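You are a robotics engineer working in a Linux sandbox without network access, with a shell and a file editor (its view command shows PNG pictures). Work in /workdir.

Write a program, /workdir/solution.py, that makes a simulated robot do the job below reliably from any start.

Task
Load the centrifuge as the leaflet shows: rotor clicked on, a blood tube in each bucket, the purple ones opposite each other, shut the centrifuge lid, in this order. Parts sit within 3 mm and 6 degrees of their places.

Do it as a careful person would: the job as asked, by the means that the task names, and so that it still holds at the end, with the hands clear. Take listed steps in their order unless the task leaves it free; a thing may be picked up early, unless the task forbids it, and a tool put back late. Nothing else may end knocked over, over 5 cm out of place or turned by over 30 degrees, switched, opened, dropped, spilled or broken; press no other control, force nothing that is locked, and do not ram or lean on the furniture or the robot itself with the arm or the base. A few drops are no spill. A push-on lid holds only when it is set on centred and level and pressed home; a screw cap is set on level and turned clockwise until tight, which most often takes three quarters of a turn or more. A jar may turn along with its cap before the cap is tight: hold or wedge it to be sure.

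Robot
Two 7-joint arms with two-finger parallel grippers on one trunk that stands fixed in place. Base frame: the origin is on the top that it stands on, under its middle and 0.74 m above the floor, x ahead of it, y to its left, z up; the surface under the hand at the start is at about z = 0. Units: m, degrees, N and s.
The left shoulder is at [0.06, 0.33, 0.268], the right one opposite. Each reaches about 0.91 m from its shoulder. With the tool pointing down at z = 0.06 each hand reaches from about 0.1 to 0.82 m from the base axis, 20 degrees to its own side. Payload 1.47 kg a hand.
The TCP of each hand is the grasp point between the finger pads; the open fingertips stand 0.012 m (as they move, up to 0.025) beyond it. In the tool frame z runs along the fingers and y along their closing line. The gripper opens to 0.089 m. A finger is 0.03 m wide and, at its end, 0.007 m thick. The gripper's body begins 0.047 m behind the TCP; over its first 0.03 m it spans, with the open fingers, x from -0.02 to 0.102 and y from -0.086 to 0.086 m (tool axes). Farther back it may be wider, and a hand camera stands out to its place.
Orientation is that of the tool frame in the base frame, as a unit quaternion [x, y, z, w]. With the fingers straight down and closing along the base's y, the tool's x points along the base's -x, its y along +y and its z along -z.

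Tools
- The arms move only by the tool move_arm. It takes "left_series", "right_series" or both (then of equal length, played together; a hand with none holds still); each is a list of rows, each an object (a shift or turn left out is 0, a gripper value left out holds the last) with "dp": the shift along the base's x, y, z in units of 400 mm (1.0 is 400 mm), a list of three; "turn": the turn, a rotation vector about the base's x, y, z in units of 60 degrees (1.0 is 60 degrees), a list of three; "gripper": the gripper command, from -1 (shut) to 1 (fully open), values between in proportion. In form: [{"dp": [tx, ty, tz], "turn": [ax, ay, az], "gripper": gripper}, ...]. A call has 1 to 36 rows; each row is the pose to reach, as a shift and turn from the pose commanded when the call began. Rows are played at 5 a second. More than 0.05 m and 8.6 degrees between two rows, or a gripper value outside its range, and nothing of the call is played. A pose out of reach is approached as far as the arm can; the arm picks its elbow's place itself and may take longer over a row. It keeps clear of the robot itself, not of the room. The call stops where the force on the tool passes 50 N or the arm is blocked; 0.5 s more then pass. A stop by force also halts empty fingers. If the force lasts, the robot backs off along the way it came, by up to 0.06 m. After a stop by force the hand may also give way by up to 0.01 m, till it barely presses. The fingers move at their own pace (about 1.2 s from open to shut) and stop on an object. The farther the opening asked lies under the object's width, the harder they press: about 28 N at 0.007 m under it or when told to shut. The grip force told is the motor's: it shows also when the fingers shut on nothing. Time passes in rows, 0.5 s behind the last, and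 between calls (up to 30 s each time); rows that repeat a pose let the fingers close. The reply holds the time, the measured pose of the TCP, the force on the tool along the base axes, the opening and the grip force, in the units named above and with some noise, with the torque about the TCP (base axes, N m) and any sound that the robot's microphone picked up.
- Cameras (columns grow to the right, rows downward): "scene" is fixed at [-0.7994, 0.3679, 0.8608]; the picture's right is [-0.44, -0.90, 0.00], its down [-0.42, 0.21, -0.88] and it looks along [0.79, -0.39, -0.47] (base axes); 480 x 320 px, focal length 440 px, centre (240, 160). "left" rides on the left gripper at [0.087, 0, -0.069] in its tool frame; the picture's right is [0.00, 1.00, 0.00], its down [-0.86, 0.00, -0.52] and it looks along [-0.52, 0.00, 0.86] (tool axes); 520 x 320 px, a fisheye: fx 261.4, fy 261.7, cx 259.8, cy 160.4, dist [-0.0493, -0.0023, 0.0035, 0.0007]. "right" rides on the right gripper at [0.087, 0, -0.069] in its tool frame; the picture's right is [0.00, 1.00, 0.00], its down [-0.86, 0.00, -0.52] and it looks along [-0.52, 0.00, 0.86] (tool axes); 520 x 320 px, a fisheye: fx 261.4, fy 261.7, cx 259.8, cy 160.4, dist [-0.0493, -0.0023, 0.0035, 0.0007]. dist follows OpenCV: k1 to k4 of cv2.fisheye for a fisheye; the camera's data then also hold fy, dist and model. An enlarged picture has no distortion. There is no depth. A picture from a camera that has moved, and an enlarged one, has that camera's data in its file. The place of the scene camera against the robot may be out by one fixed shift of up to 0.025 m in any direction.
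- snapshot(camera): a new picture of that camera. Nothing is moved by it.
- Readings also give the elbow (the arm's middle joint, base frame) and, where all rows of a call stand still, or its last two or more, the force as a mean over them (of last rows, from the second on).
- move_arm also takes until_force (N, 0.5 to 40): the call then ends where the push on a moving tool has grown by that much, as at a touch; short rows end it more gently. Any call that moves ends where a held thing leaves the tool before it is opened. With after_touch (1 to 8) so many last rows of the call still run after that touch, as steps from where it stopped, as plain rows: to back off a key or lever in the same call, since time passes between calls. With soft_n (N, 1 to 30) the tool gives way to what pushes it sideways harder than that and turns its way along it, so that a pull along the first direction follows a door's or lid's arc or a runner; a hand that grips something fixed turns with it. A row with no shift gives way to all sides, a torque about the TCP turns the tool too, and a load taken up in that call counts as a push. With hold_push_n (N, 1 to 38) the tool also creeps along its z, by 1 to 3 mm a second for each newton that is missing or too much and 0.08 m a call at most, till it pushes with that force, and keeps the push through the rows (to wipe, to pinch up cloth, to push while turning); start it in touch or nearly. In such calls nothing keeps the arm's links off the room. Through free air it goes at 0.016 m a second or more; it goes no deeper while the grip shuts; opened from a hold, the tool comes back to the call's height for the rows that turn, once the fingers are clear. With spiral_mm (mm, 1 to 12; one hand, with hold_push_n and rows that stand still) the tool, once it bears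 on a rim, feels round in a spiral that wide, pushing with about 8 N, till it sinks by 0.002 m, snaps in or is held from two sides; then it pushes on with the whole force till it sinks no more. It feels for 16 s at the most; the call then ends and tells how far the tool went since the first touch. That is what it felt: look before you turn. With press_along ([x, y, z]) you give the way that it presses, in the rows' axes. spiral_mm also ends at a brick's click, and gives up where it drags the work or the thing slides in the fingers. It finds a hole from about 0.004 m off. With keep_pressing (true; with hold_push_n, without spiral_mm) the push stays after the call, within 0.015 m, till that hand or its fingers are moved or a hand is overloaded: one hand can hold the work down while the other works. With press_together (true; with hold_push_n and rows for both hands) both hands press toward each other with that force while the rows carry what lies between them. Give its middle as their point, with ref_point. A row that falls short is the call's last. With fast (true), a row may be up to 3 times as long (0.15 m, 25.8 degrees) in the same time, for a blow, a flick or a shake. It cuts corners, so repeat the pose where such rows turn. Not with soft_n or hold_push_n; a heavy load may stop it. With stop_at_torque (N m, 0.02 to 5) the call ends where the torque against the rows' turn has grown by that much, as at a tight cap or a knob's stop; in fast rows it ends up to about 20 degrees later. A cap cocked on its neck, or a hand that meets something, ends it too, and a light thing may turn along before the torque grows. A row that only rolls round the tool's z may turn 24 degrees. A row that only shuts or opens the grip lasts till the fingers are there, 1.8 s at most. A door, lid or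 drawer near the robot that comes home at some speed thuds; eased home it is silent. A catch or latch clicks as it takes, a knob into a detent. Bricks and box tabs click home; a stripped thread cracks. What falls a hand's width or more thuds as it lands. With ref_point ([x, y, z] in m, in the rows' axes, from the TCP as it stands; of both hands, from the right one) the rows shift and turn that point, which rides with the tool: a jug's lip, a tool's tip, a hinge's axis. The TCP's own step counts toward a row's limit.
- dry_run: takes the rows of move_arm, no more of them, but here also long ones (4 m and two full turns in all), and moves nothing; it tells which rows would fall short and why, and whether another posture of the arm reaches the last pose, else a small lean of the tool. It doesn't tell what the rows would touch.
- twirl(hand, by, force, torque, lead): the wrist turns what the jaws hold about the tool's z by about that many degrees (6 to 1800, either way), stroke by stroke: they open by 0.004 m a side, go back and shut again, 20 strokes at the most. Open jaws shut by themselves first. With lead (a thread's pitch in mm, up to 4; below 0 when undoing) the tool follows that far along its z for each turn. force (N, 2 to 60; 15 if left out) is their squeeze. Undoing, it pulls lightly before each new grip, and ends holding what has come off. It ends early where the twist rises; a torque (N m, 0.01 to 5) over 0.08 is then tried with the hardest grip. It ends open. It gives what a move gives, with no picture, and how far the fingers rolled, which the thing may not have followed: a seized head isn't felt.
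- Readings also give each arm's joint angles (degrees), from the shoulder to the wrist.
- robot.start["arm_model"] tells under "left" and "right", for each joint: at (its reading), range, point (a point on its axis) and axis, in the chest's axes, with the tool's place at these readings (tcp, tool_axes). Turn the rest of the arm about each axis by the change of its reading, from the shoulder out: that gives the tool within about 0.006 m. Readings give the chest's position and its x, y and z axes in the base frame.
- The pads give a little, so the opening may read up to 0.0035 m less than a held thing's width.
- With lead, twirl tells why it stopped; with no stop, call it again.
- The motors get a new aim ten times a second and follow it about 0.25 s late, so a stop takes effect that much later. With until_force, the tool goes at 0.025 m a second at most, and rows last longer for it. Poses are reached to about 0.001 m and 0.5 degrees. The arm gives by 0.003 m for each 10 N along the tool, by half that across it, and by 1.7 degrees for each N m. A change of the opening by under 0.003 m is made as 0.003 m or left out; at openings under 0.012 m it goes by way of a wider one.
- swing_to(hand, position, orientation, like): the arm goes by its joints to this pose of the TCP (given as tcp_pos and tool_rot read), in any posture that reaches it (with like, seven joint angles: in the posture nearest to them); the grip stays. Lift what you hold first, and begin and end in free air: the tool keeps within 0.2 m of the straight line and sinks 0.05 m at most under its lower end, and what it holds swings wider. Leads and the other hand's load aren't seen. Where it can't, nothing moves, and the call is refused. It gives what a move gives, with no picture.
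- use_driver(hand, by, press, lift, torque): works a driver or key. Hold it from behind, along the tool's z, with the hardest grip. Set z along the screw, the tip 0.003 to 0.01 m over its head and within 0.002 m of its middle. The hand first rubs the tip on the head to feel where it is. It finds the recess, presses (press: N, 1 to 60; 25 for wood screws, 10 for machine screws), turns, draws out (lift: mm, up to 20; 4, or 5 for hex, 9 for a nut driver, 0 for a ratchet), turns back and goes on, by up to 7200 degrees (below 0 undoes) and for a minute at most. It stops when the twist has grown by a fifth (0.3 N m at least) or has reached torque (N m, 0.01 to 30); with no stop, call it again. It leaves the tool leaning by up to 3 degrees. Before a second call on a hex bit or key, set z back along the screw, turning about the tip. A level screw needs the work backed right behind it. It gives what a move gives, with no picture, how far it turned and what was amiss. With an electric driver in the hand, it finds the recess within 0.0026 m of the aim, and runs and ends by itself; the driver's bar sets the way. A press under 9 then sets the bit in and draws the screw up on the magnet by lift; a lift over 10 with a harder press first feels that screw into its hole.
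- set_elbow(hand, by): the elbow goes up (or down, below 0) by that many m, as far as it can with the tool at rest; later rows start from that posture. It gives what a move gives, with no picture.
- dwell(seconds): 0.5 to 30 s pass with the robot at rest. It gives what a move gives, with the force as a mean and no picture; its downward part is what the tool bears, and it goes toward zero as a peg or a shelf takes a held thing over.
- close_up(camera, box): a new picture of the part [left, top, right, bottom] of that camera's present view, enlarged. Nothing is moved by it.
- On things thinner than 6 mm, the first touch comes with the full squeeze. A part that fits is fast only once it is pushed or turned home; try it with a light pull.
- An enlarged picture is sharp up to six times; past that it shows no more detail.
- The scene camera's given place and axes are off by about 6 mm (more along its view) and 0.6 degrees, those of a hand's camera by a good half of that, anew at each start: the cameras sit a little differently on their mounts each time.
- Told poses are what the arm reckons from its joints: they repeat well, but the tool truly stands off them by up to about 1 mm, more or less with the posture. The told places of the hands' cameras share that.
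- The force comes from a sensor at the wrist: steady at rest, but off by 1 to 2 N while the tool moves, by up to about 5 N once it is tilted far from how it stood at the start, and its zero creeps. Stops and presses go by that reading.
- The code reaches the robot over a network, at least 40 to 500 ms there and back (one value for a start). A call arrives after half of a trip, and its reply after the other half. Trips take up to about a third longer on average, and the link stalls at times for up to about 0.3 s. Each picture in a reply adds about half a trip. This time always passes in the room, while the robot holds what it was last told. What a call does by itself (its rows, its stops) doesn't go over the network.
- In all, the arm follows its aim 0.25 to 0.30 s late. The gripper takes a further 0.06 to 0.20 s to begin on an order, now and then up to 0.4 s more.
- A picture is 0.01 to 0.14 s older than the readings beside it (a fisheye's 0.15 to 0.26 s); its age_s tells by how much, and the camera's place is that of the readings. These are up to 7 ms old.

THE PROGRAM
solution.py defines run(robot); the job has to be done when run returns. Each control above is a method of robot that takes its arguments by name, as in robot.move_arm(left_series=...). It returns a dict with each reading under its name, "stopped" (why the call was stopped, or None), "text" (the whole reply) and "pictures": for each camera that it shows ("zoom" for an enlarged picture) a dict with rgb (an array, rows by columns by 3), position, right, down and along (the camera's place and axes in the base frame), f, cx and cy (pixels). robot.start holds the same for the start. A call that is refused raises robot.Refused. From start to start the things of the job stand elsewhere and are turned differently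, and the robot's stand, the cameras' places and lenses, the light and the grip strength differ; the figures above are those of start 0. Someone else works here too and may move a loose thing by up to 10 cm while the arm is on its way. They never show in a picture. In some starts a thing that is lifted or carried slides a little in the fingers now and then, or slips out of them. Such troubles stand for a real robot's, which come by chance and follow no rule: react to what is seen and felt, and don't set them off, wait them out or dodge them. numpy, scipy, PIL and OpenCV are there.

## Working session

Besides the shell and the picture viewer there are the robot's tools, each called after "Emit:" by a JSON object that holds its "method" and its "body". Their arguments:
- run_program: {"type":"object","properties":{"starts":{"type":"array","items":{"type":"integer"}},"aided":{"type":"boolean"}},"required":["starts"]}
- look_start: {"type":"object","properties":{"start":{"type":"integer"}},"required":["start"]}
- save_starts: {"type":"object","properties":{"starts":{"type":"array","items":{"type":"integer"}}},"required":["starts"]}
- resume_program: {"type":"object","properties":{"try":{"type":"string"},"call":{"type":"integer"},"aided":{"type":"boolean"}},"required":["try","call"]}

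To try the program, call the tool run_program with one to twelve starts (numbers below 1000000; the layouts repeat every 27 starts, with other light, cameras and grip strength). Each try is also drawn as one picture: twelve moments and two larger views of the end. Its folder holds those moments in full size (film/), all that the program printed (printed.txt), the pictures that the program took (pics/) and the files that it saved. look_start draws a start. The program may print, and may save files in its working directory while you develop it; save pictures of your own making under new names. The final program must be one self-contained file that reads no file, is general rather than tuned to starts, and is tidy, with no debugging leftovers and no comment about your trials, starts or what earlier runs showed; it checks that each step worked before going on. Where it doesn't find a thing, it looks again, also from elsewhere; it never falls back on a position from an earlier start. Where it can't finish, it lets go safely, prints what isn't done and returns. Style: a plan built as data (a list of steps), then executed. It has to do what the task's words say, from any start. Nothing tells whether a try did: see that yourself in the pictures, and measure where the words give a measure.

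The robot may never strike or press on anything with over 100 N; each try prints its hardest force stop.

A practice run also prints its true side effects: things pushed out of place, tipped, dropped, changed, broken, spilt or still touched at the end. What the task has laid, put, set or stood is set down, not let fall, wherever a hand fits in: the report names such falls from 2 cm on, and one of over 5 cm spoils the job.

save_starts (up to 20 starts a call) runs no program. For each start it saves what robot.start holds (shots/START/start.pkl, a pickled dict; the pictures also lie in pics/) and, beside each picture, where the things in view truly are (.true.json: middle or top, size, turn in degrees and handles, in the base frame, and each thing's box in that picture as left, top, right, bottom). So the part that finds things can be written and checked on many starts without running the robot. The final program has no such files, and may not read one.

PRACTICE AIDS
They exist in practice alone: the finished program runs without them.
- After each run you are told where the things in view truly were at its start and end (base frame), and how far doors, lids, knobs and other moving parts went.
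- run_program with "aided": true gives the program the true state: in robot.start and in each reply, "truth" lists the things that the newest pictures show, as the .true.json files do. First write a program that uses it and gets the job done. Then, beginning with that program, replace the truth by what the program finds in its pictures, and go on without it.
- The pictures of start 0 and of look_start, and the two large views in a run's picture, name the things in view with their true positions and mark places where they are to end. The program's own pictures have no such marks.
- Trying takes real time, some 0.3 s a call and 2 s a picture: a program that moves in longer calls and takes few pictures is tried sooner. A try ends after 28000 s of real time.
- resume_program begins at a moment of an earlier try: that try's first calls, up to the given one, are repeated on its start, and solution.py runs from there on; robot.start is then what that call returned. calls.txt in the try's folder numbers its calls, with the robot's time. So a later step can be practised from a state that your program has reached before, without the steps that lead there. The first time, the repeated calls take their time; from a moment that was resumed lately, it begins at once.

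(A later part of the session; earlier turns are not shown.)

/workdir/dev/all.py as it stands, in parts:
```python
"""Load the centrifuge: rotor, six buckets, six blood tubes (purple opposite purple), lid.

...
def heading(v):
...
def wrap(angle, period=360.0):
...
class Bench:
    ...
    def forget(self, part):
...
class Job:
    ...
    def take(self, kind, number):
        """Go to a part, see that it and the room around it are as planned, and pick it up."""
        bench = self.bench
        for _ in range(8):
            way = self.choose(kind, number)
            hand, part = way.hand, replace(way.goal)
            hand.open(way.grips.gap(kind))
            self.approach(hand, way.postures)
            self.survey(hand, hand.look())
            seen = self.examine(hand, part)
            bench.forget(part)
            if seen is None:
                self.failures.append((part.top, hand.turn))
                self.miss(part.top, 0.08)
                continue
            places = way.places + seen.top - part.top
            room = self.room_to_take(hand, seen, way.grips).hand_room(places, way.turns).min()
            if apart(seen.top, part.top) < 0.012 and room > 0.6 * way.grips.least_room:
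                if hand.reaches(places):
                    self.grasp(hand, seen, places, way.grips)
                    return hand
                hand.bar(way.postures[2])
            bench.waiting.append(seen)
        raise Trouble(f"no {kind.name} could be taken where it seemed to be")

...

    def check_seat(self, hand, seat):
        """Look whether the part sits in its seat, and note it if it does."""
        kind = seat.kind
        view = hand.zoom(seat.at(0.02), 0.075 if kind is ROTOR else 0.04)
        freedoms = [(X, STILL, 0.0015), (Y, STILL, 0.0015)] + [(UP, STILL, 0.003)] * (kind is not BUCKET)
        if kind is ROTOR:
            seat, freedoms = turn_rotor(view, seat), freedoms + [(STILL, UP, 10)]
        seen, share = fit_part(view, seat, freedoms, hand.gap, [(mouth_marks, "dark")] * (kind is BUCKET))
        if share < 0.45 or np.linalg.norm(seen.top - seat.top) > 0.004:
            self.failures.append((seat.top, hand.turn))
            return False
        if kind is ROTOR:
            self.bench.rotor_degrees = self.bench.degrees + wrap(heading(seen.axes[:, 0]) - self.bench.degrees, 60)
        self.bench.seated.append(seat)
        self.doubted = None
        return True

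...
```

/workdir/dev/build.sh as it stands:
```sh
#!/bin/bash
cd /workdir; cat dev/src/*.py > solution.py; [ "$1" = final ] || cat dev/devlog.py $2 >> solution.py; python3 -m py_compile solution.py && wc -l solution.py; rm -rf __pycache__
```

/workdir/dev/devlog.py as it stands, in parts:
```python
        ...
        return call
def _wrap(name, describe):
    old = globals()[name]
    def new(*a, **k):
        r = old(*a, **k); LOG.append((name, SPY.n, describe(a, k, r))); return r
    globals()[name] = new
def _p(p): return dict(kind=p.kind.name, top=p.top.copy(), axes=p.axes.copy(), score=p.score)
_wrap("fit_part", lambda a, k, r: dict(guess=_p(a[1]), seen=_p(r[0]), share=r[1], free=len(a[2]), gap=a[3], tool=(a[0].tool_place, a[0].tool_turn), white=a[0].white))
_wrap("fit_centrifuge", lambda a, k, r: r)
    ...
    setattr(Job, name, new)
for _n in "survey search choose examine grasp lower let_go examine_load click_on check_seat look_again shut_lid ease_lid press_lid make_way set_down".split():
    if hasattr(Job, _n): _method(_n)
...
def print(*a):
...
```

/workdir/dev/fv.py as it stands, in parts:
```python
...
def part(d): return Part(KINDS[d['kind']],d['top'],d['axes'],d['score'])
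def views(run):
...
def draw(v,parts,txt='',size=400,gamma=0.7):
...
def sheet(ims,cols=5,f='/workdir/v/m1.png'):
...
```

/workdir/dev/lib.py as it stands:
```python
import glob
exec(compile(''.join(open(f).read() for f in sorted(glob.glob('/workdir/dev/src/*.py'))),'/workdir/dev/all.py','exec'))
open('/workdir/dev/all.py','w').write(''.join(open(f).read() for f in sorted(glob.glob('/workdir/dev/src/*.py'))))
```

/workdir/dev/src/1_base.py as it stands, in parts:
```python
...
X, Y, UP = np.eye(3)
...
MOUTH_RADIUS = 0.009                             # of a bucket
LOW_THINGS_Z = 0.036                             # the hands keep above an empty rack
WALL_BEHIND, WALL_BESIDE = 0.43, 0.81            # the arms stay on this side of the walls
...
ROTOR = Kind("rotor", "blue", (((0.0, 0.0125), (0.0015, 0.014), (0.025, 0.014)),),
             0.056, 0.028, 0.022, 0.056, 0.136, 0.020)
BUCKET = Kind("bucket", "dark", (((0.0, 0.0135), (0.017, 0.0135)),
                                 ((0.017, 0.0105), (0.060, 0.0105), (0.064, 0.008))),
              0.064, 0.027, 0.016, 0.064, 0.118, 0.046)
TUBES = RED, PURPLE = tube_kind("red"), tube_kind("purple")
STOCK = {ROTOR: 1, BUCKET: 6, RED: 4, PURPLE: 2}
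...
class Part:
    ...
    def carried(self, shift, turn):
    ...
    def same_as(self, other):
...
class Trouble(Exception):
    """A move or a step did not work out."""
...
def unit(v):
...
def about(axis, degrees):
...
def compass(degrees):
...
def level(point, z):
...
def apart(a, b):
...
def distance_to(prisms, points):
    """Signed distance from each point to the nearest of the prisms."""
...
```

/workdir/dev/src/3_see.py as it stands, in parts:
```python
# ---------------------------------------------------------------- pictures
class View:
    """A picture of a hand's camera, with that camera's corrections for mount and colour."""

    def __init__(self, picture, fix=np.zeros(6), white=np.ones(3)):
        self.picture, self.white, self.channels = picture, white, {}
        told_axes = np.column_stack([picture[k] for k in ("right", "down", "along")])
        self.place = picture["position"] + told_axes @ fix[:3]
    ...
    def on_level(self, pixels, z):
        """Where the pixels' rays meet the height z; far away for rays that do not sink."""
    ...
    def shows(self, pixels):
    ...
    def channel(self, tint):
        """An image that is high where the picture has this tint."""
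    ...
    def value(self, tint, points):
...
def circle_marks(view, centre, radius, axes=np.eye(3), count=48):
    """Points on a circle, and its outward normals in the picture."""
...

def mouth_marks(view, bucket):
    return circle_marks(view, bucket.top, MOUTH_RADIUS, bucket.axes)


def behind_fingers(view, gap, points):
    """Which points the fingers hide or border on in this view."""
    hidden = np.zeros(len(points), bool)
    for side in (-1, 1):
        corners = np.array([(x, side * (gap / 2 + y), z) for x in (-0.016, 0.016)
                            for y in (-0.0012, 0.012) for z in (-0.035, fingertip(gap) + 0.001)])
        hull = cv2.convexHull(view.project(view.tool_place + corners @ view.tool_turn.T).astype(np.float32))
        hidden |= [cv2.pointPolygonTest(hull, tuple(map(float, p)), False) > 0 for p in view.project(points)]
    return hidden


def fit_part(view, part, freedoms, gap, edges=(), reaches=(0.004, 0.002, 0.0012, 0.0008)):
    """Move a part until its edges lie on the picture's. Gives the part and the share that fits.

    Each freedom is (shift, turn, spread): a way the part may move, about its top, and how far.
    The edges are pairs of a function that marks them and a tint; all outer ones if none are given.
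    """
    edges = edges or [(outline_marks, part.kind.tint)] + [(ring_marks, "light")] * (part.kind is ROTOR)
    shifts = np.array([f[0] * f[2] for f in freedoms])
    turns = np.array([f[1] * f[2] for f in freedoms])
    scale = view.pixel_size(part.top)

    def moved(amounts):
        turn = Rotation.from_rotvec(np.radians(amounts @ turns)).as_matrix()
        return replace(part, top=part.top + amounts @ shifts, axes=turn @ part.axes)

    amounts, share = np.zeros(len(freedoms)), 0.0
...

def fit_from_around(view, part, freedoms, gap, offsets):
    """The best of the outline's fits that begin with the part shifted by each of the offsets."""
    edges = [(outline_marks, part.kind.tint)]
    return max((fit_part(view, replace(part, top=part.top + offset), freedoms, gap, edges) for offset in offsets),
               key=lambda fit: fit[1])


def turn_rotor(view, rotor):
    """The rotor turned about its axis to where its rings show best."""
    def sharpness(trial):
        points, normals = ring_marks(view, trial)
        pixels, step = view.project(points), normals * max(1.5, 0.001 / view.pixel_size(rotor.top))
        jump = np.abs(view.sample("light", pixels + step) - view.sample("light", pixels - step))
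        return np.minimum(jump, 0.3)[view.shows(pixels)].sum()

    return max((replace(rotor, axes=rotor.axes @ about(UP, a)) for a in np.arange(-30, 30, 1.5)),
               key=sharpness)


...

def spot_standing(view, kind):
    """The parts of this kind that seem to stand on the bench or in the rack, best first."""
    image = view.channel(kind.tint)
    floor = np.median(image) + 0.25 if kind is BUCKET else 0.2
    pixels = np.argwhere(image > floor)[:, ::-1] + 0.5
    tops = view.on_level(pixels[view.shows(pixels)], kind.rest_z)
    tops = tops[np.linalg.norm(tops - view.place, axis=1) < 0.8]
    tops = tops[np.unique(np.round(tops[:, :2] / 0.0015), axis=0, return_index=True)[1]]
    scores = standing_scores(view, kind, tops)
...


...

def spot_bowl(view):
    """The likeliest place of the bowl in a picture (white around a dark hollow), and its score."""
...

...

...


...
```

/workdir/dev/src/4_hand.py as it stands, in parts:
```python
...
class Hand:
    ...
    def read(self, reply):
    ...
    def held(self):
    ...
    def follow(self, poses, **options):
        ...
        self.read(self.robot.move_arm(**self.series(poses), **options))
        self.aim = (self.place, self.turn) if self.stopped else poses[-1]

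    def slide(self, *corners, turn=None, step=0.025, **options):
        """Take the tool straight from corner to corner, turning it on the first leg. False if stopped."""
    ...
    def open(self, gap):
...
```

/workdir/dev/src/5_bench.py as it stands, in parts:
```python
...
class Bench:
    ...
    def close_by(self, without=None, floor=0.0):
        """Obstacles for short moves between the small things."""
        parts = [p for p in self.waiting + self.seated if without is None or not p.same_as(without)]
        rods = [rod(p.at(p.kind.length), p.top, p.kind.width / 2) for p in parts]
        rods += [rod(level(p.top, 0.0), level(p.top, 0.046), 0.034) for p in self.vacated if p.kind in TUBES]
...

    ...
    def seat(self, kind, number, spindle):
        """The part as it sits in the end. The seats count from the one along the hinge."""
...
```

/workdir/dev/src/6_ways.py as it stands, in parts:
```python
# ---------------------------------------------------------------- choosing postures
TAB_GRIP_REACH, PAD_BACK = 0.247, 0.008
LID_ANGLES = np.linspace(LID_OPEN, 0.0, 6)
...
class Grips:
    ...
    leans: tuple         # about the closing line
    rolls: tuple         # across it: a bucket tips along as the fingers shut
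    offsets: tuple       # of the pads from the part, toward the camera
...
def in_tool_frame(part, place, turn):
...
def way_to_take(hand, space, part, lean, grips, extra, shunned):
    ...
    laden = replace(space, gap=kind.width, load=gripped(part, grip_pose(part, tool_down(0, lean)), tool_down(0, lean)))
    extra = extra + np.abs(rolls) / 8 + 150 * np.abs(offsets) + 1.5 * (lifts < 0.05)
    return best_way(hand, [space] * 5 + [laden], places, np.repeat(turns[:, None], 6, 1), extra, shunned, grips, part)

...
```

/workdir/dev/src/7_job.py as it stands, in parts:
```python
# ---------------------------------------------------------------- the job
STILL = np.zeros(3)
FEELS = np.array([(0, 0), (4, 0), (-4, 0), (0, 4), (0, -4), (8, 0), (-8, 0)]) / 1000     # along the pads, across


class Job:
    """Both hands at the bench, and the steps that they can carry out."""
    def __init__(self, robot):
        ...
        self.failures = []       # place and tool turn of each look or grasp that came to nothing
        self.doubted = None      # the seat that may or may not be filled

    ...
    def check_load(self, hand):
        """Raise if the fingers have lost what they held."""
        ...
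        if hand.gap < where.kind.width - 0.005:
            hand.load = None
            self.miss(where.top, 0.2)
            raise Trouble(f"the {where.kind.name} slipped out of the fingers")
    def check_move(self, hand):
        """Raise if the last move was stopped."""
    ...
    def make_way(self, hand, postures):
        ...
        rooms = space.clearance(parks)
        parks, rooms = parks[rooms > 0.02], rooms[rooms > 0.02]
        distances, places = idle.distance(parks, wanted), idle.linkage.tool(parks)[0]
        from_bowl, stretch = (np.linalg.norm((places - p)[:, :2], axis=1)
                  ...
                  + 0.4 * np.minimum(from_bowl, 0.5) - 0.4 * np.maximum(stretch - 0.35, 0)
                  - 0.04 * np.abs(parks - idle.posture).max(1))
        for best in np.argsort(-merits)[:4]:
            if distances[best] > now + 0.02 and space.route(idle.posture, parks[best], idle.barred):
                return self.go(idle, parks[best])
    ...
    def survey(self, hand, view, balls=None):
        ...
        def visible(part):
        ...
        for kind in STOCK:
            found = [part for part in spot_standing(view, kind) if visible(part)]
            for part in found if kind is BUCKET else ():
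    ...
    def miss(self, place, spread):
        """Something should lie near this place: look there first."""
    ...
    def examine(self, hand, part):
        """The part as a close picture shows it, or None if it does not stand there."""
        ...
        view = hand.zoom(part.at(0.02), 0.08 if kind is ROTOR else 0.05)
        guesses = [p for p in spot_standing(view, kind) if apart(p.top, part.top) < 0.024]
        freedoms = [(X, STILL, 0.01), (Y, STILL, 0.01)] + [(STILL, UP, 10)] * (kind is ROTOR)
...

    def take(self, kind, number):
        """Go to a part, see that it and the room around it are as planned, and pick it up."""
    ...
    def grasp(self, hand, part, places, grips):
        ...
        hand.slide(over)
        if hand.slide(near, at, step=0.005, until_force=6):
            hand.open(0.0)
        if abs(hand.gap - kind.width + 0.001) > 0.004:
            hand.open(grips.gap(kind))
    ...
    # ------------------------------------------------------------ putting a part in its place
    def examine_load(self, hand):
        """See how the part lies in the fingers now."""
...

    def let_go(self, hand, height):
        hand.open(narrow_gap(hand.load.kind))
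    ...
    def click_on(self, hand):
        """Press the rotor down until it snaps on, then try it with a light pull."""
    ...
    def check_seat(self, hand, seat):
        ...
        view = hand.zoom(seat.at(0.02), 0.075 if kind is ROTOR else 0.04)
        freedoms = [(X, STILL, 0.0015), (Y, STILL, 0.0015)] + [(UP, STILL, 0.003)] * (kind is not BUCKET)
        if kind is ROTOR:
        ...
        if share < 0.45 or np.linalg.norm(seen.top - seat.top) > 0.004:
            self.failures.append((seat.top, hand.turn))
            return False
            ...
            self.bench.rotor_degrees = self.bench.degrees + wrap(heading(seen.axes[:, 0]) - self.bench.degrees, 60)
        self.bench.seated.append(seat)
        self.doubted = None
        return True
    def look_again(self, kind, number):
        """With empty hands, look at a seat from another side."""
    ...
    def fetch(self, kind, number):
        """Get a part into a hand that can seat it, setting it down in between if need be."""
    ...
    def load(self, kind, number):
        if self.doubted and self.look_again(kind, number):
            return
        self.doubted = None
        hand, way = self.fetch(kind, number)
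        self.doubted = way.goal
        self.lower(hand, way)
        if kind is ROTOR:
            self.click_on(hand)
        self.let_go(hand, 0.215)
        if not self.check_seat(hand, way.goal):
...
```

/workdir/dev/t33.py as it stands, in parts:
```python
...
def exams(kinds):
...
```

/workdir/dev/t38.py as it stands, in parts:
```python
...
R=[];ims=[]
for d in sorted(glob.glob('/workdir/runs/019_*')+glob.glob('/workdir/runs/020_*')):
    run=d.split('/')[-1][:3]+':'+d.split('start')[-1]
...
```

View /workdir/v/m1.png

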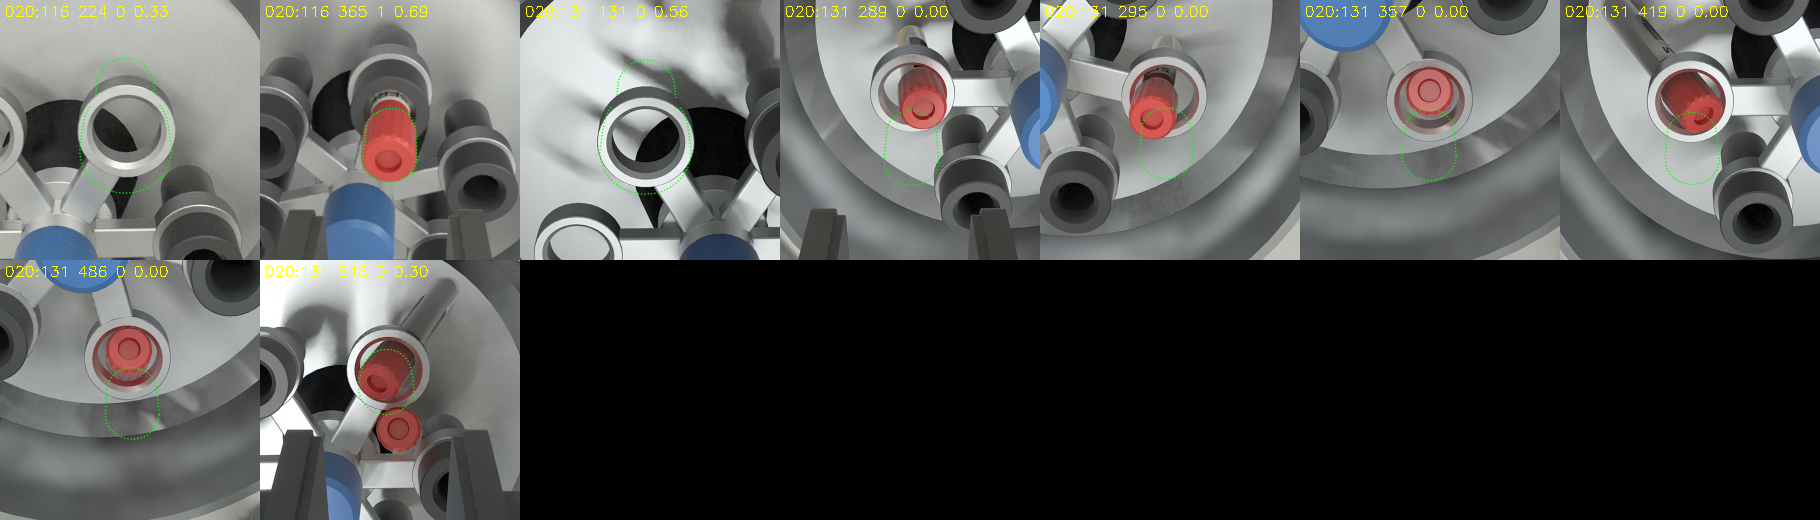

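```bash
cd /workdir/dev; cp -r src src_before_ctx; python3 - <<'E'
import re
def sub(f,a,b,n=1):
    s=open(f).read();assert s.count(a)>=1,(f,a);assert n!=1 or s.count(a)==1,(f,a,s.count(a));open(f,'w').write(s.replace(a,b))
S='src/3_see.py'
sub(S,'''def mouth_marks(view, bucket):
    return circle_marks(view, bucket.top, MOUTH_RADIUS, bucket.axes)
''','''def mouth_marks(view, bucket):
    return circle_marks(view, bucket.top, MOUTH_RADIUS, bucket.axes)


def collar_marks(view, bucket):
    """The far half of the edge of a bucket's top."""
    points, normals = circle_marks(view, bucket.top, BUCKET.width / 2, bucket.axes)
    keep = unit(points - bucket.top) @ unit(bucket.top - view.place) > -0.05
    return points[keep], normals[keep]


def edges_of(kind):
    """What marks the edges of a part, each with the tint that falls off there."""
    more = {ROTOR: [(ring_marks, "light")], BUCKET: [(mouth_marks, "dark")]}
    return [(outline_marks, kind.tint)] + more.get(kind, [])
''')
sub(S,'''def fit_part(view, part, freedoms, gap, edges=(), reaches=(0.004, 0.002, 0.0012, 0.0008)):''','''def fit_part(view, part, freedoms, gap, edges, reaches=(0.004, 0.002, 0.0012, 0.0008)):''')
sub(S,'''    The edges are pairs of a function that marks them and a tint; all outer ones if none are given.
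    """
    edges = edges or [(outline_marks, part.kind.tint)] + [(ring_marks, "light")] * (part.kind is ROTOR)
''','''    """
''')
s=open(S).read();a=s.index('def fit_from_around');b=s.index('def turn_rotor')
s=s[:a]+'''def best_fit(fits):
    return max(fits, key=lambda fit: fit[1], default=(None, 0.0))


def fit_bucket(view, bucket, reach, gap):
    """The fit of an upright bucket within reach of this one, found by its black mouth."""
    steps = np.arange(-reach, reach + 1e-6, 0.0015)
    tops, ring = bucket.top + np.array(list(product(steps, steps, [0.0]))), compass(np.arange(0, 360, 20.0))
    core, funnel, face, beyond = (view.value("light", tops[:, None] + r * ring) for r in (0.003, 0.007, 0.0113, 0.016))
    contrast = np.minimum(face - core, 0.6) + np.minimum(face - funnel, 0.4) + np.clip(beyond - face, -0.2, 0.2)
    scores = contrast.mean(1) - 2 * face.std(1)
    if scores.max() < 0.4:
        return bucket, 0.0
    edges = [(collar_marks, "dark"), (mouth_marks, "dark")]
    return fit_part(view, replace(bucket, top=tops[scores.argmax()]), ON_THE_LEVEL, gap, edges, (0.002, 0.0012, 0.0008))


def fit_upright(view, part, reach, gap):
    """The fit of an upright part of this kind and height within reach of this one."""
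    kind = part.kind
    if kind is BUCKET:
        return fit_bucket(view, part, reach, gap)
    guesses = [p.top for p in spot_standing(view, kind, part.top[2]) if apart(p.top, part.top) < reach]
    away = unit(level(part.top - view.place, 0.0))
    starts = [part.top] + [top + back * away for top in guesses[:2] for back in (0, -0.005, -0.01, 0.005)]
    seen, share = best_fit(fit_part(view, replace(part, top=top), ON_THE_LEVEL, gap, edges_of(kind)[:1]) for top in starts)
    if kind is ROTOR and share > 0.3:
        seen, share = fit_part(view, turn_rotor(view, seen), [*ON_THE_LEVEL, (STILL, UP, 10)], gap, edges_of(kind))
    return seen, share * (apart(seen.top, part.top) < reach)


def fit_held(view, held, gap, wary):
    """The fit of a part in the fingers. It may have slid; that it has tipped takes more proof unless wary."""
    kind, across = held.kind, view.tool_turn[:, 1]
    pads = held.at(kind.grip_depth - PAD_BACK)

    def fit(slide, pitch=None):
        turn = about(across, pitch or 0.0)
        start = held.carried(pads - turn @ (pads + slide * held.axes[:, 2]), turn)
        freedoms = [(across, STILL, 0.0004), (start.axes[:, 2], STILL, 0.005)]
        if pitch is not None:
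            freedoms += [(STILL, across, 4), (STILL, np.cross(across, start.axes[:, 2]), 3)]
        return fit_part(view, start, freedoms, gap, edges_of(kind))

    straight = best_fit(fit(slide) for slide in (0.0, 0.005, -0.005, 0.01))
    if kind in TUBES or (straight[1] > 0.75 and not wary):
        return straight
    tipped = best_fit(fit(slide, pitch) for slide in (0.0, 0.006) for pitch in PITCHES)
    return tipped if tipped[1] > straight[1] + (0.0 if wary else 0.14) else straight


'''+s[b:]
open(S,'w').write(s)
sub(S,'''# ---------------------------------------------------------------- pictures
''','''# ---------------------------------------------------------------- pictures
STILL = np.zeros(3)
ON_THE_LEVEL = ((X, STILL, 0.01), (Y, STILL, 0.01))
PITCHES = (0, -5, 5, -10, 10, -16, 16, -24, 24, -34, 34, -45, 45)


''')
sub(S,'''def spot_standing(view, kind):
    """The parts of this kind that seem to stand on the bench or in the rack, best first."""''','''def spot_standing(view, kind, top_z):
    """The parts of this kind that seem to stand with their tops at this height, best first."""''')
sub(S,"view.on_level(pixels[view.shows(pixels)], kind.rest_z)","view.on_level(pixels[view.shows(pixels)], top_z)")
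sub(S,'''def spot_bowl(view):''','''def is_dark(view, bucket):
    """Whether the top of a seeming bucket is darker than most of the picture."""
    face = view.value("light", bucket.top + 0.0113 * compass(np.arange(0, 360, 20.0)))
    return np.median(face) < np.median(view.channel("light")) - 0.15


def spot_bowl(view):''')
sub('src/1_base.py','''LOW_THINGS_Z = 0.036 ''','''PAD_BACK = 0.008                                 # from the fingertips to where the pads bear
LOW_THINGS_Z = 0.036 ''')
sub('src/6_ways.py','TAB_GRIP_REACH, PAD_BACK = 0.247, 0.008','TAB_GRIP_REACH = 0.247')
sub('src/6_ways.py',"# across it: a bucket tips along as the fingers shut","# across it: a bucket tips along in part as the fingers shut")
sub('src/6_ways.py','''    extra = extra + np.abs(rolls) / 8 + 150 * np.abs(offsets) + 1.5 * (lifts < 0.05)
''','''    eyes = over + turns @ CAMERA_PLACE
    hidden = distance_to(space.prisms, np.linspace(part.top + 0.01 * UP, eyes, 25, axis=1)).min(1) < 0.008
    extra = extra + np.abs(rolls) / 8 + 150 * np.abs(offsets) + 1.5 * (lifts < 0.05) + 5 * hidden
''')
sub('src/4_hand.py','''        self.aim = (self.place, self.turn) if self.stopped else poses[-1]''','''        self.aim = (self.place, self.turn) if self.stopped or "soft_n" in options else poses[-1]''')
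sub('src/5_bench.py','''        parts = [p for p in self.waiting + self.seated if without is None or not p.same_as(without)]
''','''        parts = [p for p in self.waiting if p.score > 0.45 and not (without and p.same_as(without))] + self.seated
''')
J='src/7_job.py'
sub(J,'''STILL = np.zeros(3)
FEELS = np.array([(0, 0), (4, 0), (-4, 0), (0, 4), (0, -4), (8, 0), (-8, 0)]) / 1000     # along the pads, across
''','''FEELS = np.array([(0, 0), (0, 0), (4, 0), (-4, 0), (0, 4), (0, -4), (8, 0), (-8, 0)]) / 1000   # along the pads, across
''')
sub(J,"self.doubted = None      # the seat that may or may not be filled","self.in_doubt = False    # whether the seat at hand may be filled already")
sub(J,'''            hand.load = None
            self.miss(where.top, 0.2)''','''            hand.load, self.in_doubt = None, True
            self.miss(where.top, 0.2)''')
sub(J,'''        parks, rooms = parks[rooms > 0.02], rooms[rooms > 0.02]
''','')
sub(J,'''            if distances[best] > now + 0.02 and space.route''','''            if rooms[best] > 0.02 and distances[best] > now + 0.02 and space.route''')
sub(J,'''- 0.04 * np.abs(parks - idle.posture).max(1))''','''- 0.04 * np.abs(parks - idle.posture).max(1) - (rooms <= 0.02))''')
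sub(J,"spot_standing(view, kind) if visible(part)]","spot_standing(view, kind, kind.rest_z) if visible(part)]")
s=open(J).read();a=s.index('        guesses = [p for p in spot_standing(view, kind) if apart');b=s.index('    def take(self')
s=s[:a]+'''        seen, share = fit_upright(view, part, 0.03 if kind is BUCKET else 0.024, hand.gap)
        if share > (0.75 if kind is BUCKET and not is_dark(view, seen) else 0.5):
            return replace(seen, score=1.0, doubt=0.003)
        return None

'''+s[b:]
a=s.index('    def examine_load(self');b=s.index('    def let_go(self')
s=s[:a]+'''    def examine_load(self, hand, wary):
        """See how the part lies in the fingers now."""
        view = hand.zoom(hand.held.at(0.03), 0.07 if hand.load.kind is ROTOR else 0.05)
        seen, share = fit_held(view, hand.load.carried(view.tool_place, view.tool_turn), hand.gap, wary)
        if share > 0.5:
            hand.load = in_tool_frame(seen, view.tool_place, view.tool_turn)

    def sink(self, hand, bottom_z):
        """Push the held part down while it gets on, giving way to edges. True if it gets there."""
        entered_z, stalls = bottom_z + hand.load.kind.plunge - 0.01, 0
        while stalls < 3 and hand.place[2] > bottom_z + 0.005:
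            before = hand.place[2]
            target = entered_z if before > entered_z + 0.004 else bottom_z - 0.005
            hand.slide(level(hand.aim[0], target), step=0.004, until_force=8 + 2 * stalls, soft_n=3)
            stalls += hand.place[2] > before - 0.002
        self.check_load(hand)
        return hand.place[2] < bottom_z + 0.012

    def lower(self, hand, way):
        """Lower the held part into its place until it bears, feeling around if it meets an edge."""
        kind, place, clear_z = hand.load.kind, way.goal, way.places[0, 2]
        axes = way.turns[0] @ hand.load.axes
        for misses, feel in enumerate(FEELS):
            self.examine_load(hand, misses > 0)
            turn = axes @ hand.load.axes.T
            if turn[:, 2] @ way.turns[0, :, 2] < np.cos(np.radians(9)):
                raise Trouble(f"the {kind.name} has tipped in the fingers")
            at = place.top - turn @ hand.load.top + feel @ [np.cross(turn[:, 1], UP), turn[:, 1]]
            hand.slide(level(at, clear_z), turn=turn)
            self.check_move(hand)
            if self.sink(hand, at[2]):
                return
            entered = hand.place[2] < at[2] + kind.plunge - 0.006
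            if not hand.slide(level(hand.aim[0], clear_z), step=0.005, until_force=8) and entered:
                self.sink(hand, at[2])       # it is wedged in its place, and settles once it is let go
                return
        self.failures.append((place.top, hand.turn))
        raise Trouble(f"the {kind.name} did not go into its place")

'''+s[b:]
a=s.index('        freedoms = [(X, STILL, 0.0015), (Y, STILL, 0.0015)]');b=s.index('            self.failures.append((seat.top, hand.turn))')
s=s[:a]+'''        seen, share = fit_upright(view, seat, 0.006, hand.gap)
        if share < 0.45:
'''+s[b:]
open(J,'w').write(s)
sub(J,'''        self.bench.seated.append(seat)
        self.doubted = None''','''        self.bench.seated.append(seat)
        self.in_doubt = False''')
sub(J,'''        if self.doubted and self.look_again(kind, number):
            return
        self.doubted = None
        hand, way = self.fetch(kind, number)
        self.doubted = way.goal
        self.lower(hand, way)
        if kind is ROTOR:
            self.click_on(hand)
''','''        if self.in_doubt and self.look_again(kind, number):
            return
        hand, way = self.fetch(kind, number)
        self.lower(hand, way)
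        if kind is ROTOR:
            self.click_on(hand)
        self.in_doubt = True
''')
sub(J,'''        if hand.slide(near, at, step=0.005, until_force=6):
            hand.open(0.0)''','''        hand.slide(near, at, step=0.005, until_force=6)
        if np.linalg.norm(hand.place - at) < 0.004:
            hand.open(0.0)''')
E
grep -n "doubted" src/*.py; cat > t39.py <<'E'
from fv import *
from t33 import exams
from collections import defaultdict
D=defaultdict(list)
class H:
    def __init__(s,v,gap): s.v=v;s.gap=gap
    def zoom(s,*a): return s.v
for o in exams(list(STOCK)):
    r=Job.examine(None,H(o['view'],o['gap']),o['ch']);t=o['true'];k=o['ch'].kind.name
    if (r is None)!=(t is None) or (r and apart(r.top,t['centre'])>0.0035): print(o['run'],o['n'],k,r and r.top.round(3),t and t['centre'])
    elif r: D[k].append(apart(r.top,t['centre'])*1000)
for k,d in D.items(): print(k,len(d),np.percentile(d,[50,90,100]).round(1))
E
python3 t39.py
```

```text
020:111 105 bucket [ 0.313 -0.404  0.064] None
020:115 177 bucket [ 0.209 -0.134  0.064] None
020:115 351 bucket [ 0.211 -0.134  0.064] None
020:115 631 bucket [ 0.21  -0.135  0.064] None
020:118 187 bucket None [0.068, -0.042, 0.032]
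020:118 198 bucket None [0.068, -0.042, 0.032]
020:118 254 bucket None [0.068, -0.042, 0.032]
020:118 270 bucket None [0.068, -0.042, 0.032]
020:119 64 bucket None [0.157, -0.007, 0.032]
020:131 270 red tube None [0.25, 0.061, 0.048]
020:131 491 red tube [ 0.246 -0.006  0.089] [0.245, -0.032, 0.034]
rotor 19 [1.2 2.3 2.5]
bucket 115 [1.1 1.9 3.1]
red tube 55 [1.  1.6 2.3]
purple tube 24 [0.9 1.5 1.7]
```

```bash
cd /workdir/dev; cat > t40.py <<'E'
from fv import *
from t33 import exams
ims=[]
for o in exams(list(STOCK)):
    if (o['run'],o['n']) in(('020:119',64),('020:131',270),('020:111',105)):
        p,s=fit_upright(o['view'],o['ch'],0.03,o['gap']);print(s,p.top,o['ch'].top)
        ims.append(draw(o['view'],[(p,(0,255,0))],f"{o['run']} {s:.2f}",size=360))
sheet(ims)
E
python3 t40.py
```

```text
0.8767123287671232 [ 0.31284945 -0.40379588  0.064     ] [ 0.29596535 -0.37632305  0.064     ]
0.6575342465753424 [0.16643574 0.02609113 0.064     ] [ 0.1607423  -0.00439774  0.064     ]
0.9803921568627451 [0.24977527 0.06041599 0.089     ] [0.26970269 0.07427114 0.089     ]
```

View /workdir/v/m1.png

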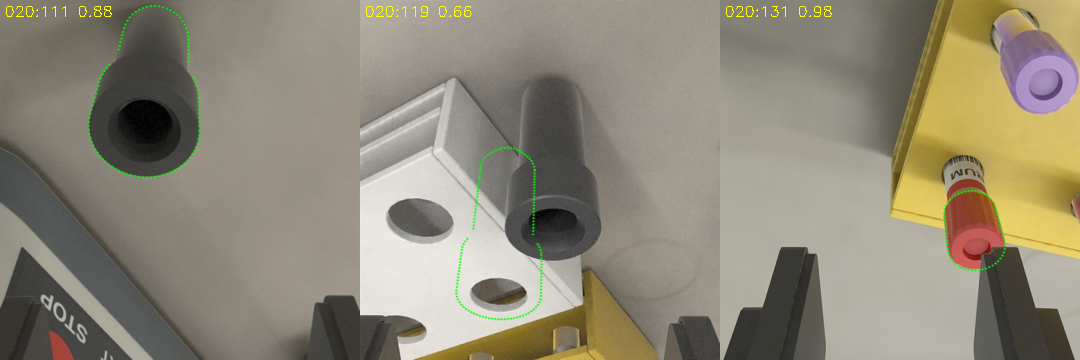

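```bash
cd /workdir/dev; cat > ed.py <<'E'
def sub(f,a,b,n=1):
    f='/workdir/dev/src/'+[x for x in __import__('os').listdir('/workdir/dev/src') if x.startswith(str(f))][0]
    s=open(f).read();assert s.count(a)>=1,(f,a);assert n!=1 or s.count(a)==1,(f,a,s.count(a));open(f,'w').write(s.replace(a,b))
def between(f,a,b,new):
    f='/workdir/dev/src/'+[x for x in __import__('os').listdir('/workdir/dev/src') if x.startswith(str(f))][0]
    s=open(f).read();i=s.index(a);j=s.index(b,i) if b else len(s);open(f,'w').write(s[:i]+new+s[j:])
E
python3 - <<'E'
from ed import *
between(3,"    scores = contrast.mean(1) - 2 * face.std(1)","def fit_upright",'''    scores = contrast.mean(1) - 2 * face.std(1)
    if scores.max() < 0.4:
        return bucket, 0.0
    darkest = np.where(scores >= 0.4, scores - 0.6 * face.mean(1), -np.inf).argmax()
    edges = [(collar_marks, "dark"), (mouth_marks, "dark")]
    return fit_part(view, replace(bucket, top=tops[darkest]), ON_THE_LEVEL, gap, edges, (0.002, 0.0012, 0.0008))


''')
sub(7,"0.03 if kind is BUCKET else 0.024, hand.gap)","0.03, hand.gap)")
sub(7,'''            places = way.places + seen.top - part.top
''','''            bench.forget(seen)
            places = way.places + seen.top - part.top
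''')
E
python3 t39.py; cat > t41.py <<'E'
from fv import *
import glob
R=[]
for d in sorted(glob.glob('/workdir/runs/019_*')+glob.glob('/workdir/runs/020_*')):
    run=d.split('/')[-1][:3]+':'+d.split('start')[-1]
    L,V=views(run);C={e[1]:e for e in L if e[0]=='call'}
    for i,e in enumerate(L):
        if e[0]=='enter' and e[2]=='check_seat':
            n=e[1]+1;f=next(x for x in L[i:] if x[0]=='fit_part')[2];g=part(f['guess']);v=V[n]
            name={ROTOR:'rotor',BUCKET:'bucket'}.get(g.kind,'blood tube')
            t=[t for t in C[n][4].get('truth',[]) if t['name']==name and np.linalg.norm(t['centre']-g.at(g.kind.length/2))<0.007]
            p,s=fit_upright(v,g,0.006,f['gap'])
            if bool(t)!=(s>0.55): print(run,n,name,len(t),s)
            if t: R.append((list(STOCK).index(g.kind),s,wrap(heading(p.axes[:,0])-t[0]['yaw'],60)))
R=np.array(R)
for k in range(4): print(k,np.percentile(R[R[:,0]==k,1],[0,10,50]).round(2))
print(R[R[:,0]==0,2].round(1))
E
python3 t41.py; ./build.sh dev
```

```text
020:111 105 bucket [ 0.313 -0.404  0.064] None
020:115 177 bucket [ 0.209 -0.134  0.064] None
020:115 351 bucket [ 0.211 -0.134  0.064] None
020:115 631 bucket [ 0.21  -0.135  0.064] None
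020:118 187 bucket None [0.068, -0.042, 0.032]
020:118 198 bucket None [0.068, -0.042, 0.032]
020:118 254 bucket None [0.068, -0.042, 0.032]
020:118 270 bucket None [0.068, -0.042, 0.032]
020:131 491 red tube [ 0.246 -0.006  0.089] [0.245, -0.032, 0.034]
rotor 19 [1.2 2.3 2.5]
bucket 116 [1.1 1.9 3.1]
red tube 56 [1.  1.6 2.3]
purple tube 24 [0.9 1.5 1.7]
0 [0.68 0.69 0.76]
1 [0.66 0.73 0.85]
2 [0.69 0.92 0.97]
3 [0.91 0.92 0.96]
[-0.4  1.5 -0.2 -1.   0.1 -0.2  0.2  0.2 -1.5  0.7  0.4 -0.4 -0.6 -0.8
  0.1]
1911 solution.py
```

```bash
cd /workdir/dev; python3 - <<'E'
s=open('devlog.py').read()
s=s.replace('''def _wrap(name, describe):''','''def _wrap(name, describe, tag=None):''').replace("LOG.append((name, SPY.n, describe(a, k, r)))","LOG.append((tag or name, SPY.n, describe(a, k, r)))")
a=s.index('_wrap("fit_part"');b=s.index('\n',a)
s=s[:a]+'''_wrap("fit_upright", lambda a, k, r: dict(guess=_p(a[1]), seen=_p(r[0]), share=r[1], free="up", gap=a[3], tool=(a[0].tool_place, a[0].tool_turn), white=a[0].white), "fit_part")
_wrap("fit_held", lambda a, k, r: dict(guess=_p(a[1]), seen=_p(r[0]), share=r[1], free="held", gap=a[2], tool=(a[0].tool_place, a[0].tool_turn), white=a[0].white), "fit_part")'''+s[b:]
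s=s.replace("lower let_go","lower sink let_go")
open('devlog.py','w').write(s)
E
./build.sh dev; python3 -c "print([n%27 for n in (5002,70021,310015)])"
```

```text
1912 solution.py
[7, 10, 1]
```

Emit:
{"method": "run_program", "body": {"starts": [5002,70021,310015]}}

```text
start 5002: the program ran to its end; ended at 531 s after 346 calls; force stops 0; side effects: none; picture: runs/023_start5002/film.png
truly, at the start (base frame, m): bucket middle [0.042, -0.2, 0.032], turned 55.0 degrees; bucket middle [0.083, -0.169, 0.032], turned 87.0 degrees; bucket middle [0.211, -0.134, 0.032], turned 57.0 degrees; bucket middle [0.383, 0.15, 0.032], turned 173.0 degrees; bucket middle [0.429, 0.041, 0.032], turned 98.0 degrees; bucket middle [0.126, 0.11, 0.032], turned -157.0 degrees; blood tube middle [0.258, 0.024, 0.048], turned -100.0 degrees; blood tube middle [0.188, 0.02, 0.048], turned -75.0 degrees; blood tube middle [0.264, -0.045, 0.048], turned -50.0 degrees; blood tube middle [0.296, -0.008, 0.048], turned -25.0 degrees; blood tube middle [0.226, -0.012, 0.048], turned 0.0 degrees; blood tube middle [0.219, 0.057, 0.048], turned 25.0 degrees; rotor middle [0.483, -0.457, 0.028], turned -46.0 degrees; centrifuge lid middle [0.493, -0.073, 0.246], turned to 100.0 degrees (shut 0.0, open 100.0)
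truly, at the end (base frame, m): bucket middle [0.398, -0.135, 0.086], turned 145.0 degrees; bucket middle [0.339, -0.193, 0.086], turned -111.0 degrees; bucket middle [0.352, -0.147, 0.086], turned 129.0 degrees; bucket middle [0.432, -0.169, 0.086], turned -7.0 degrees; blood tube middle [0.399, -0.135, 0.108], turned -46.0 degrees; blood tube middle [0.352, -0.148, 0.108], turned -10.0 degrees; rotor middle [0.385, -0.18, 0.108], turned 135.0 degrees; centrifuge lid middle [0.382, -0.184, 0.141], turned to -0.0 degrees (shut 0.0, open 100.0); centrifuge middle [0.378, -0.187, 0.067], turned -45.0 degrees; bucket rack middle [0.148, -0.071, 0.02], turned -45.0 degrees; tube rack middle [0.242, 0.006, 0.023], turned -40.0 degrees
truly, parts that move: centrifuge lid turns from 0 (shut) to 100 (open) degrees: 100 at the start, -0 to 100 on the way, -0 at the end
[38 60s] click the rotor on: the rotor slipped out of the fingers
[346 531s] The centrifuge is loaded and shut.
[346 531s] real 1505s cpu 32s

start 70021: the program ran to its end; ended at 0 s after 0 calls; force stops 0; side effects: none; picture: runs/023_start70021/film.png
truly, at the start (base frame, m): bucket middle [0.428, -0.219, 0.032], turned 162.0 degrees; bucket middle [0.281, -0.242, 0.032], turned 19.0 degrees; bucket middle [0.265, -0.189, 0.032], turned -68.0 degrees; bucket middle [0.111, 0.21, 0.032], turned -176.0 degrees; bucket middle [0.068, -0.042, 0.032], turned 81.0 degrees; bucket middle [0.078, -0.137, 0.032], turned 173.0 degrees; blood tube middle [0.161, 0.082, 0.048], turned -63.0 degrees; blood tube middle [0.109, 0.037, 0.048], turned -38.0 degrees; blood tube middle [0.209, 0.032, 0.048], turned -13.0 degrees; blood tube middle [0.211, 0.08, 0.048], turned 12.0 degrees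; blood tube middle [0.159, 0.035, 0.048], turned 37.0 degrees; blood tube middle [0.111, 0.085, 0.048], turned 62.0 degrees; rotor middle [0.676, -0.197, 0.028], turned -170.0 degrees; centrifuge lid middle [0.45, 0.148, 0.246], turned to 100.0 degrees (shut 0.0, open 100.0)
truly, at the end (base frame, m): bucket middle [0.428, -0.219, 0.032], turned 162.0 degrees; bucket middle [0.281, -0.242, 0.032], turned 19.0 degrees; bucket middle [0.265, -0.189, 0.032], turned -68.0 degrees; bucket middle [0.111, 0.21, 0.032], turned -176.0 degrees; bucket middle [0.068, -0.042, 0.032], turned 81.0 degrees; bucket middle [0.078, -0.137, 0.032], turned 173.0 degrees; blood tube middle [0.161, 0.082, 0.048], turned -63.0 degrees; blood tube middle [0.109, 0.037, 0.048], turned -38.0 degrees; blood tube middle [0.209, 0.032, 0.048], turned -13.0 degrees; blood tube middle [0.211, 0.08, 0.048], turned 12.0 degrees; blood tube middle [0.159, 0.035, 0.048], turned 37.0 degrees; blood tube middle [0.111, 0.085, 0.048], turned 62.0 degrees; rotor middle [0.676, -0.197, 0.028], turned -170.0 degrees; centrifuge lid middle [0.45, 0.148, 0.246], turned to 100.0 degrees (shut 0.0, open 100.0)
truly, parts that move: centrifuge lid turns from 0 (shut) to 100 (open) degrees: 100 at the start, 100 to 100 on the way, 100 at the end
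[0 0s] .approach(hand, postures) File "solution.py", line 1408, in approach self.make_way(hand, postures) File "solution.py", line 1896, in new r = old(self, *a, **k) File "solution.py", line 1396, in make_way distances, places = idle.distance(parks, wanted), idle.linkage.tool(parks)[0] File "solution.py", line 937, in distance return gaps.reshape(len(np.atleast_2d(postures)), -1).min(1) ValueError: cannot reshape array of size 0 into shape (0,newaxis) 
[0 0s] real 1s cpu 1s

start 310015: the program ran to its end; ended at 574 s after 363 calls; force stops 0; side effects: none; picture: runs/023_start310015/film.png
truly, at the start (base frame, m): bucket middle [0.494, 0.213, 0.032], turned -26.0 degrees; bucket middle [0.28, -0.025, 0.032], turned -127.0 degrees; bucket middle [0.068, 0.099, 0.032], turned 168.0 degrees; bucket middle [0.402, 0.126, 0.032], turned -118.0 degrees; bucket middle [0.09, 0.237, 0.032], turned -154.0 degrees; bucket middle [0.17, 0.408, 0.032], turned 175.0 degrees; blood tube middle [0.132, 0.2, 0.048], turned -18.0 degrees; blood tube middle [0.127, 0.131, 0.048], turned 7.0 degrees; blood tube middle [0.201, 0.197, 0.048], turned 32.0 degrees; blood tube middle [0.169, 0.233, 0.048], turned 57.0 degrees; blood tube middle [0.164, 0.164, 0.048], turned 82.0 degrees; blood tube middle [0.095, 0.166, 0.048], turned 107.0 degrees; rotor middle [0.574, 0.414, 0.028], turned -43.0 degrees; centrifuge lid middle [0.214, 0.422, 0.246], turned to 100.0 degrees (shut 0.0, open 100.0)
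truly, at the end (base frame, m): bucket middle [0.288, 0.281, 0.086], turned 93.0 degrees; bucket middle [0.276, 0.327, 0.086], turned -170.0 degrees; bucket middle [0.356, 0.349, 0.086], turned 168.0 degrees; bucket middle [0.31, 0.362, 0.086], turned -75.0 degrees; bucket middle [0.335, 0.269, 0.086], turned -139.0 degrees; bucket middle [0.368, 0.303, 0.086], turned 67.0 degrees; blood tube middle [0.356, 0.349, 0.108], turned -3.0 degrees; blood tube middle [0.335, 0.269, 0.108], turned 22.0 degrees; blood tube middle [0.276, 0.328, 0.108], turned 107.0 degrees; blood tube middle [0.289, 0.282, 0.108], turned 57.0 degrees; blood tube middle [0.368, 0.303, 0.108], turned 63.0 degrees; blood tube middle [0.311, 0.362, 0.108], turned -179.0 degrees; rotor middle [0.322, 0.315, 0.108], turned -15.0 degrees; centrifuge lid middle [0.325, 0.311, 0.141], turned to -0.0 degrees (shut 0.0, open 100.0); centrifuge middle [0.329, 0.308, 0.067], turned 45.0 degrees; bucket rack middle [0.212, 0.078, 0.02], turned 45.0 degrees
truly, parts that move: centrifuge lid turns from 0 (shut) to 100 (open) degrees: 100 at the start, -0 to 100 on the way, -0 at the end
[363 574s] The centrifuge is loaded and shut.
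[363 574s] real 1545s cpu 50s
```

```bash
cd /workdir/dev; python3 lg.py 23:5002 22 62 | grep -v waiting | cut -c1-260; python3 - <<'E'
import pickle,numpy as np
from lib import *
s=pickle.load(open('/workdir/shots/10/start.pkl','rb'))
for side in('left','right'): print(s[side+'_joint angles'],s['arm_model'][side]['range'])
E
```

```text
22 close_up left
   cal [-0.0 -1.4 -2.7] [0.19 -0.55 1.00] [386.8 -181.1 0.0] -45.58 0.85
  > search
23 39s l swing [71.3 160.8 540.8] F[0.1 -0.1 -0.2] g88.9 q[80 -39 2 94 2 125 132] dq6 
24 41s l swing [-226.1 309.8 702.5] F[-0.9 -0.7 -0.4] g88.9 q[106 -29 40 54 4 116 132] dq5 
25 43s r swing [88.6 -162.8 540.4] F[-0.2 0.1 -0.1] g88.9 q[79 -39 0 94 0 125 131] dq2 
26 45s r swing [299.7 -330.8 329.4] F[0.2 -0.1 -0.5] g88.9 q[10 -38 -0 132 -10 97 140] dq0 
27 snapshot right
   chosen rotor [481 -461] right 0.5 lean 0
28 47s r move_ [299.7 -330.4 329.8] F[0.2 0.0 -0.1] g54.0 1r  
29 48s r swing [480.5 -461.3 135.3] F[0.4 0.3 -0.4] g54.0 q[-13 2 -4 131 0 47 132] dq4 
30 snapshot right
31 close_up right
   fit rotor up [484.3 -457.0 56.0] d [3.6 3.9 0.0] tilt 0.0 share 0.75
32 dry_run None
33 50s r move_ [484.0 -457.1 134.8] F[0.2 0.2 -0.5] g54.0 1r [4 4 -0] 
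34 54s r move_ [484.4 -457.3 57.8] F[0.0 -0.2 -0.3] g54.0 17r [0 0 -77]until_force=6 
35 55s r move_ [484.1 -457.2 57.4] F[0.1 0.3 -0.1] g27.7 1r  
36 57s r move_ [484.5 -457.0 168.1] F[0.0 0.3 -1.9] g27.7 7r [0 0 110] 
37 59s r swing [473.0 -341.9 280.9] F[0.8 0.5 1.4] g0.0 q[-4 -13 3 123 1 70 120] dq11 STOP stopped (right hand): the held thing left the tool; the commanded pose is now the measured one heard: thud | stopped (right hand): the held thing left the tool; the comm
38 60s r move_ [471.4 -343.7 275.6] F[0.2 0.8 -0.1] g0.0 1r  
  ## click the rotor on: the rotor slipped out of the fingers
39 61s r move_ [471.4 -343.7 275.4] F[0.3 0.6 -0.1] g50.0 1r  
40 62s r swing [385.7 -180.8 227.7] F[0.1 0.2 -0.4] g50.0 q[23 -22 2 138 1 63 129] dq2 
41 close_up right
   fit rotor up [385.7 -181.0 136.0] d [0.0 0.0 0.0] tilt 0.0 share 0.00
  > search
42 64s r swing [459.9 -330.3 330.3] F[0.2 0.2 -0.4] g50.0 q[10 -7 -4 107 -11 91 137] dq4 
43 snapshot right
   chosen rotor [480 -399] right 1.0 lean 0
44 66s r move_ [459.9 -329.9 330.4] F[0.2 0.5 -0.3] g54.0 1r  
45 68s r swing [480.6 -398.9 135.0] F[-0.2 0.0 -0.1] g54.0 q[2 -1 -12 134 -0 47 141] dq12 
46 snapshot right
47 close_up right
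   fit rotor up [481.9 -396.3 56.0] d [1.5 2.5 0.0] tilt 0.0 share 0.76
48 dry_run None
49 69s r move_ [481.9 -396.4 134.9] F[0.0 0.4 -0.3] g54.0 1r [1 2 -0] 
50 73s r move_ [481.6 -396.3 57.7] F[0.0 0.1 0.1] g54.0 17r [0 0 -77]until_force=6 
51 74s r move_ [481.5 -396.2 57.6] F[-0.4 0.5 0.3] g27.7 1r  
52 76s r move_ [482.1 -396.3 167.3] F[-0.2 0.2 -1.3] g27.7 7r [0 0 110] 
53 78s r swing [439.3 -312.8 330.6] F[0.5 0.1 -1.8] g27.7 q[2 -19 1 119 0 80 142] dq1 
54 81s r swing [385.6 -180.7 219.6] F[0.1 -0.2 -1.6] g27.7 q[25 -21 -0 140 -0 62 7] dq0 
55 close_up right
   fit rotor held [385.3 -181.6 219.4] d [0.1 -0.2 1.0] tilt 0.0 share 0.57
56 83s r move_ [385.9 -180.9 219.7] F[0.1 0.0 -1.5] g27.7 1r [-0 0 -0] 
57 87s r move_ [385.8 -180.7 146.6] F[-0.1 0.1 -1.5] g27.7 19r [0 0 -73]until_force=8 soft_n=3 
58 89s r move_ [385.9 -180.5 139.0] F[-1.4 -0.2 0.9] g27.7 4r [0 0 -15]until_force=8 soft_n=3 STOP stopped in row 4 ( 
59 90s r move_ [385.8 -180.5 139.0] F[-0.8 0.1 0.7] g27.7 1r  
60 96s r move_ [389.4 -178.8 126.3] F[-0.7 0.3 0.7] g27.7 29r [-0 0 -28]until_force=30 STOP stopped in row 29  heard: snap
61 97s r move_ [389.4 -178.8 126.3] F[-0.2 0.3 0.4] g27.7 1r [0 0 0] 
62 98s r move_ [389.4 -178.8 126.3] F[0.0 0.4 -0.3] g27.7 9r [0 0 8]until_force=5 STOP stopped in row 3 ( 
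[81.1, 1.4, -56.1, 68.4, 1.2, 110.8, -154.6] [[-175.0, 175.0], [-116.0, 118.0], [-175.0, 175.0], [-3.0, 181.0], [-175.0, 175.0], [-95.0, 178.0], [-175.0, 175.0]]
[53.3, -35.6, -26.3, 94.8, -16.8, 116.9, -156.3] [[-175.0, 175.0], [-116.0, 118.0], [-175.0, 175.0], [-3.0, 181.0], [-175.0, 175.0], [-95.0, 178.0], [-175.0, 175.0]]
```

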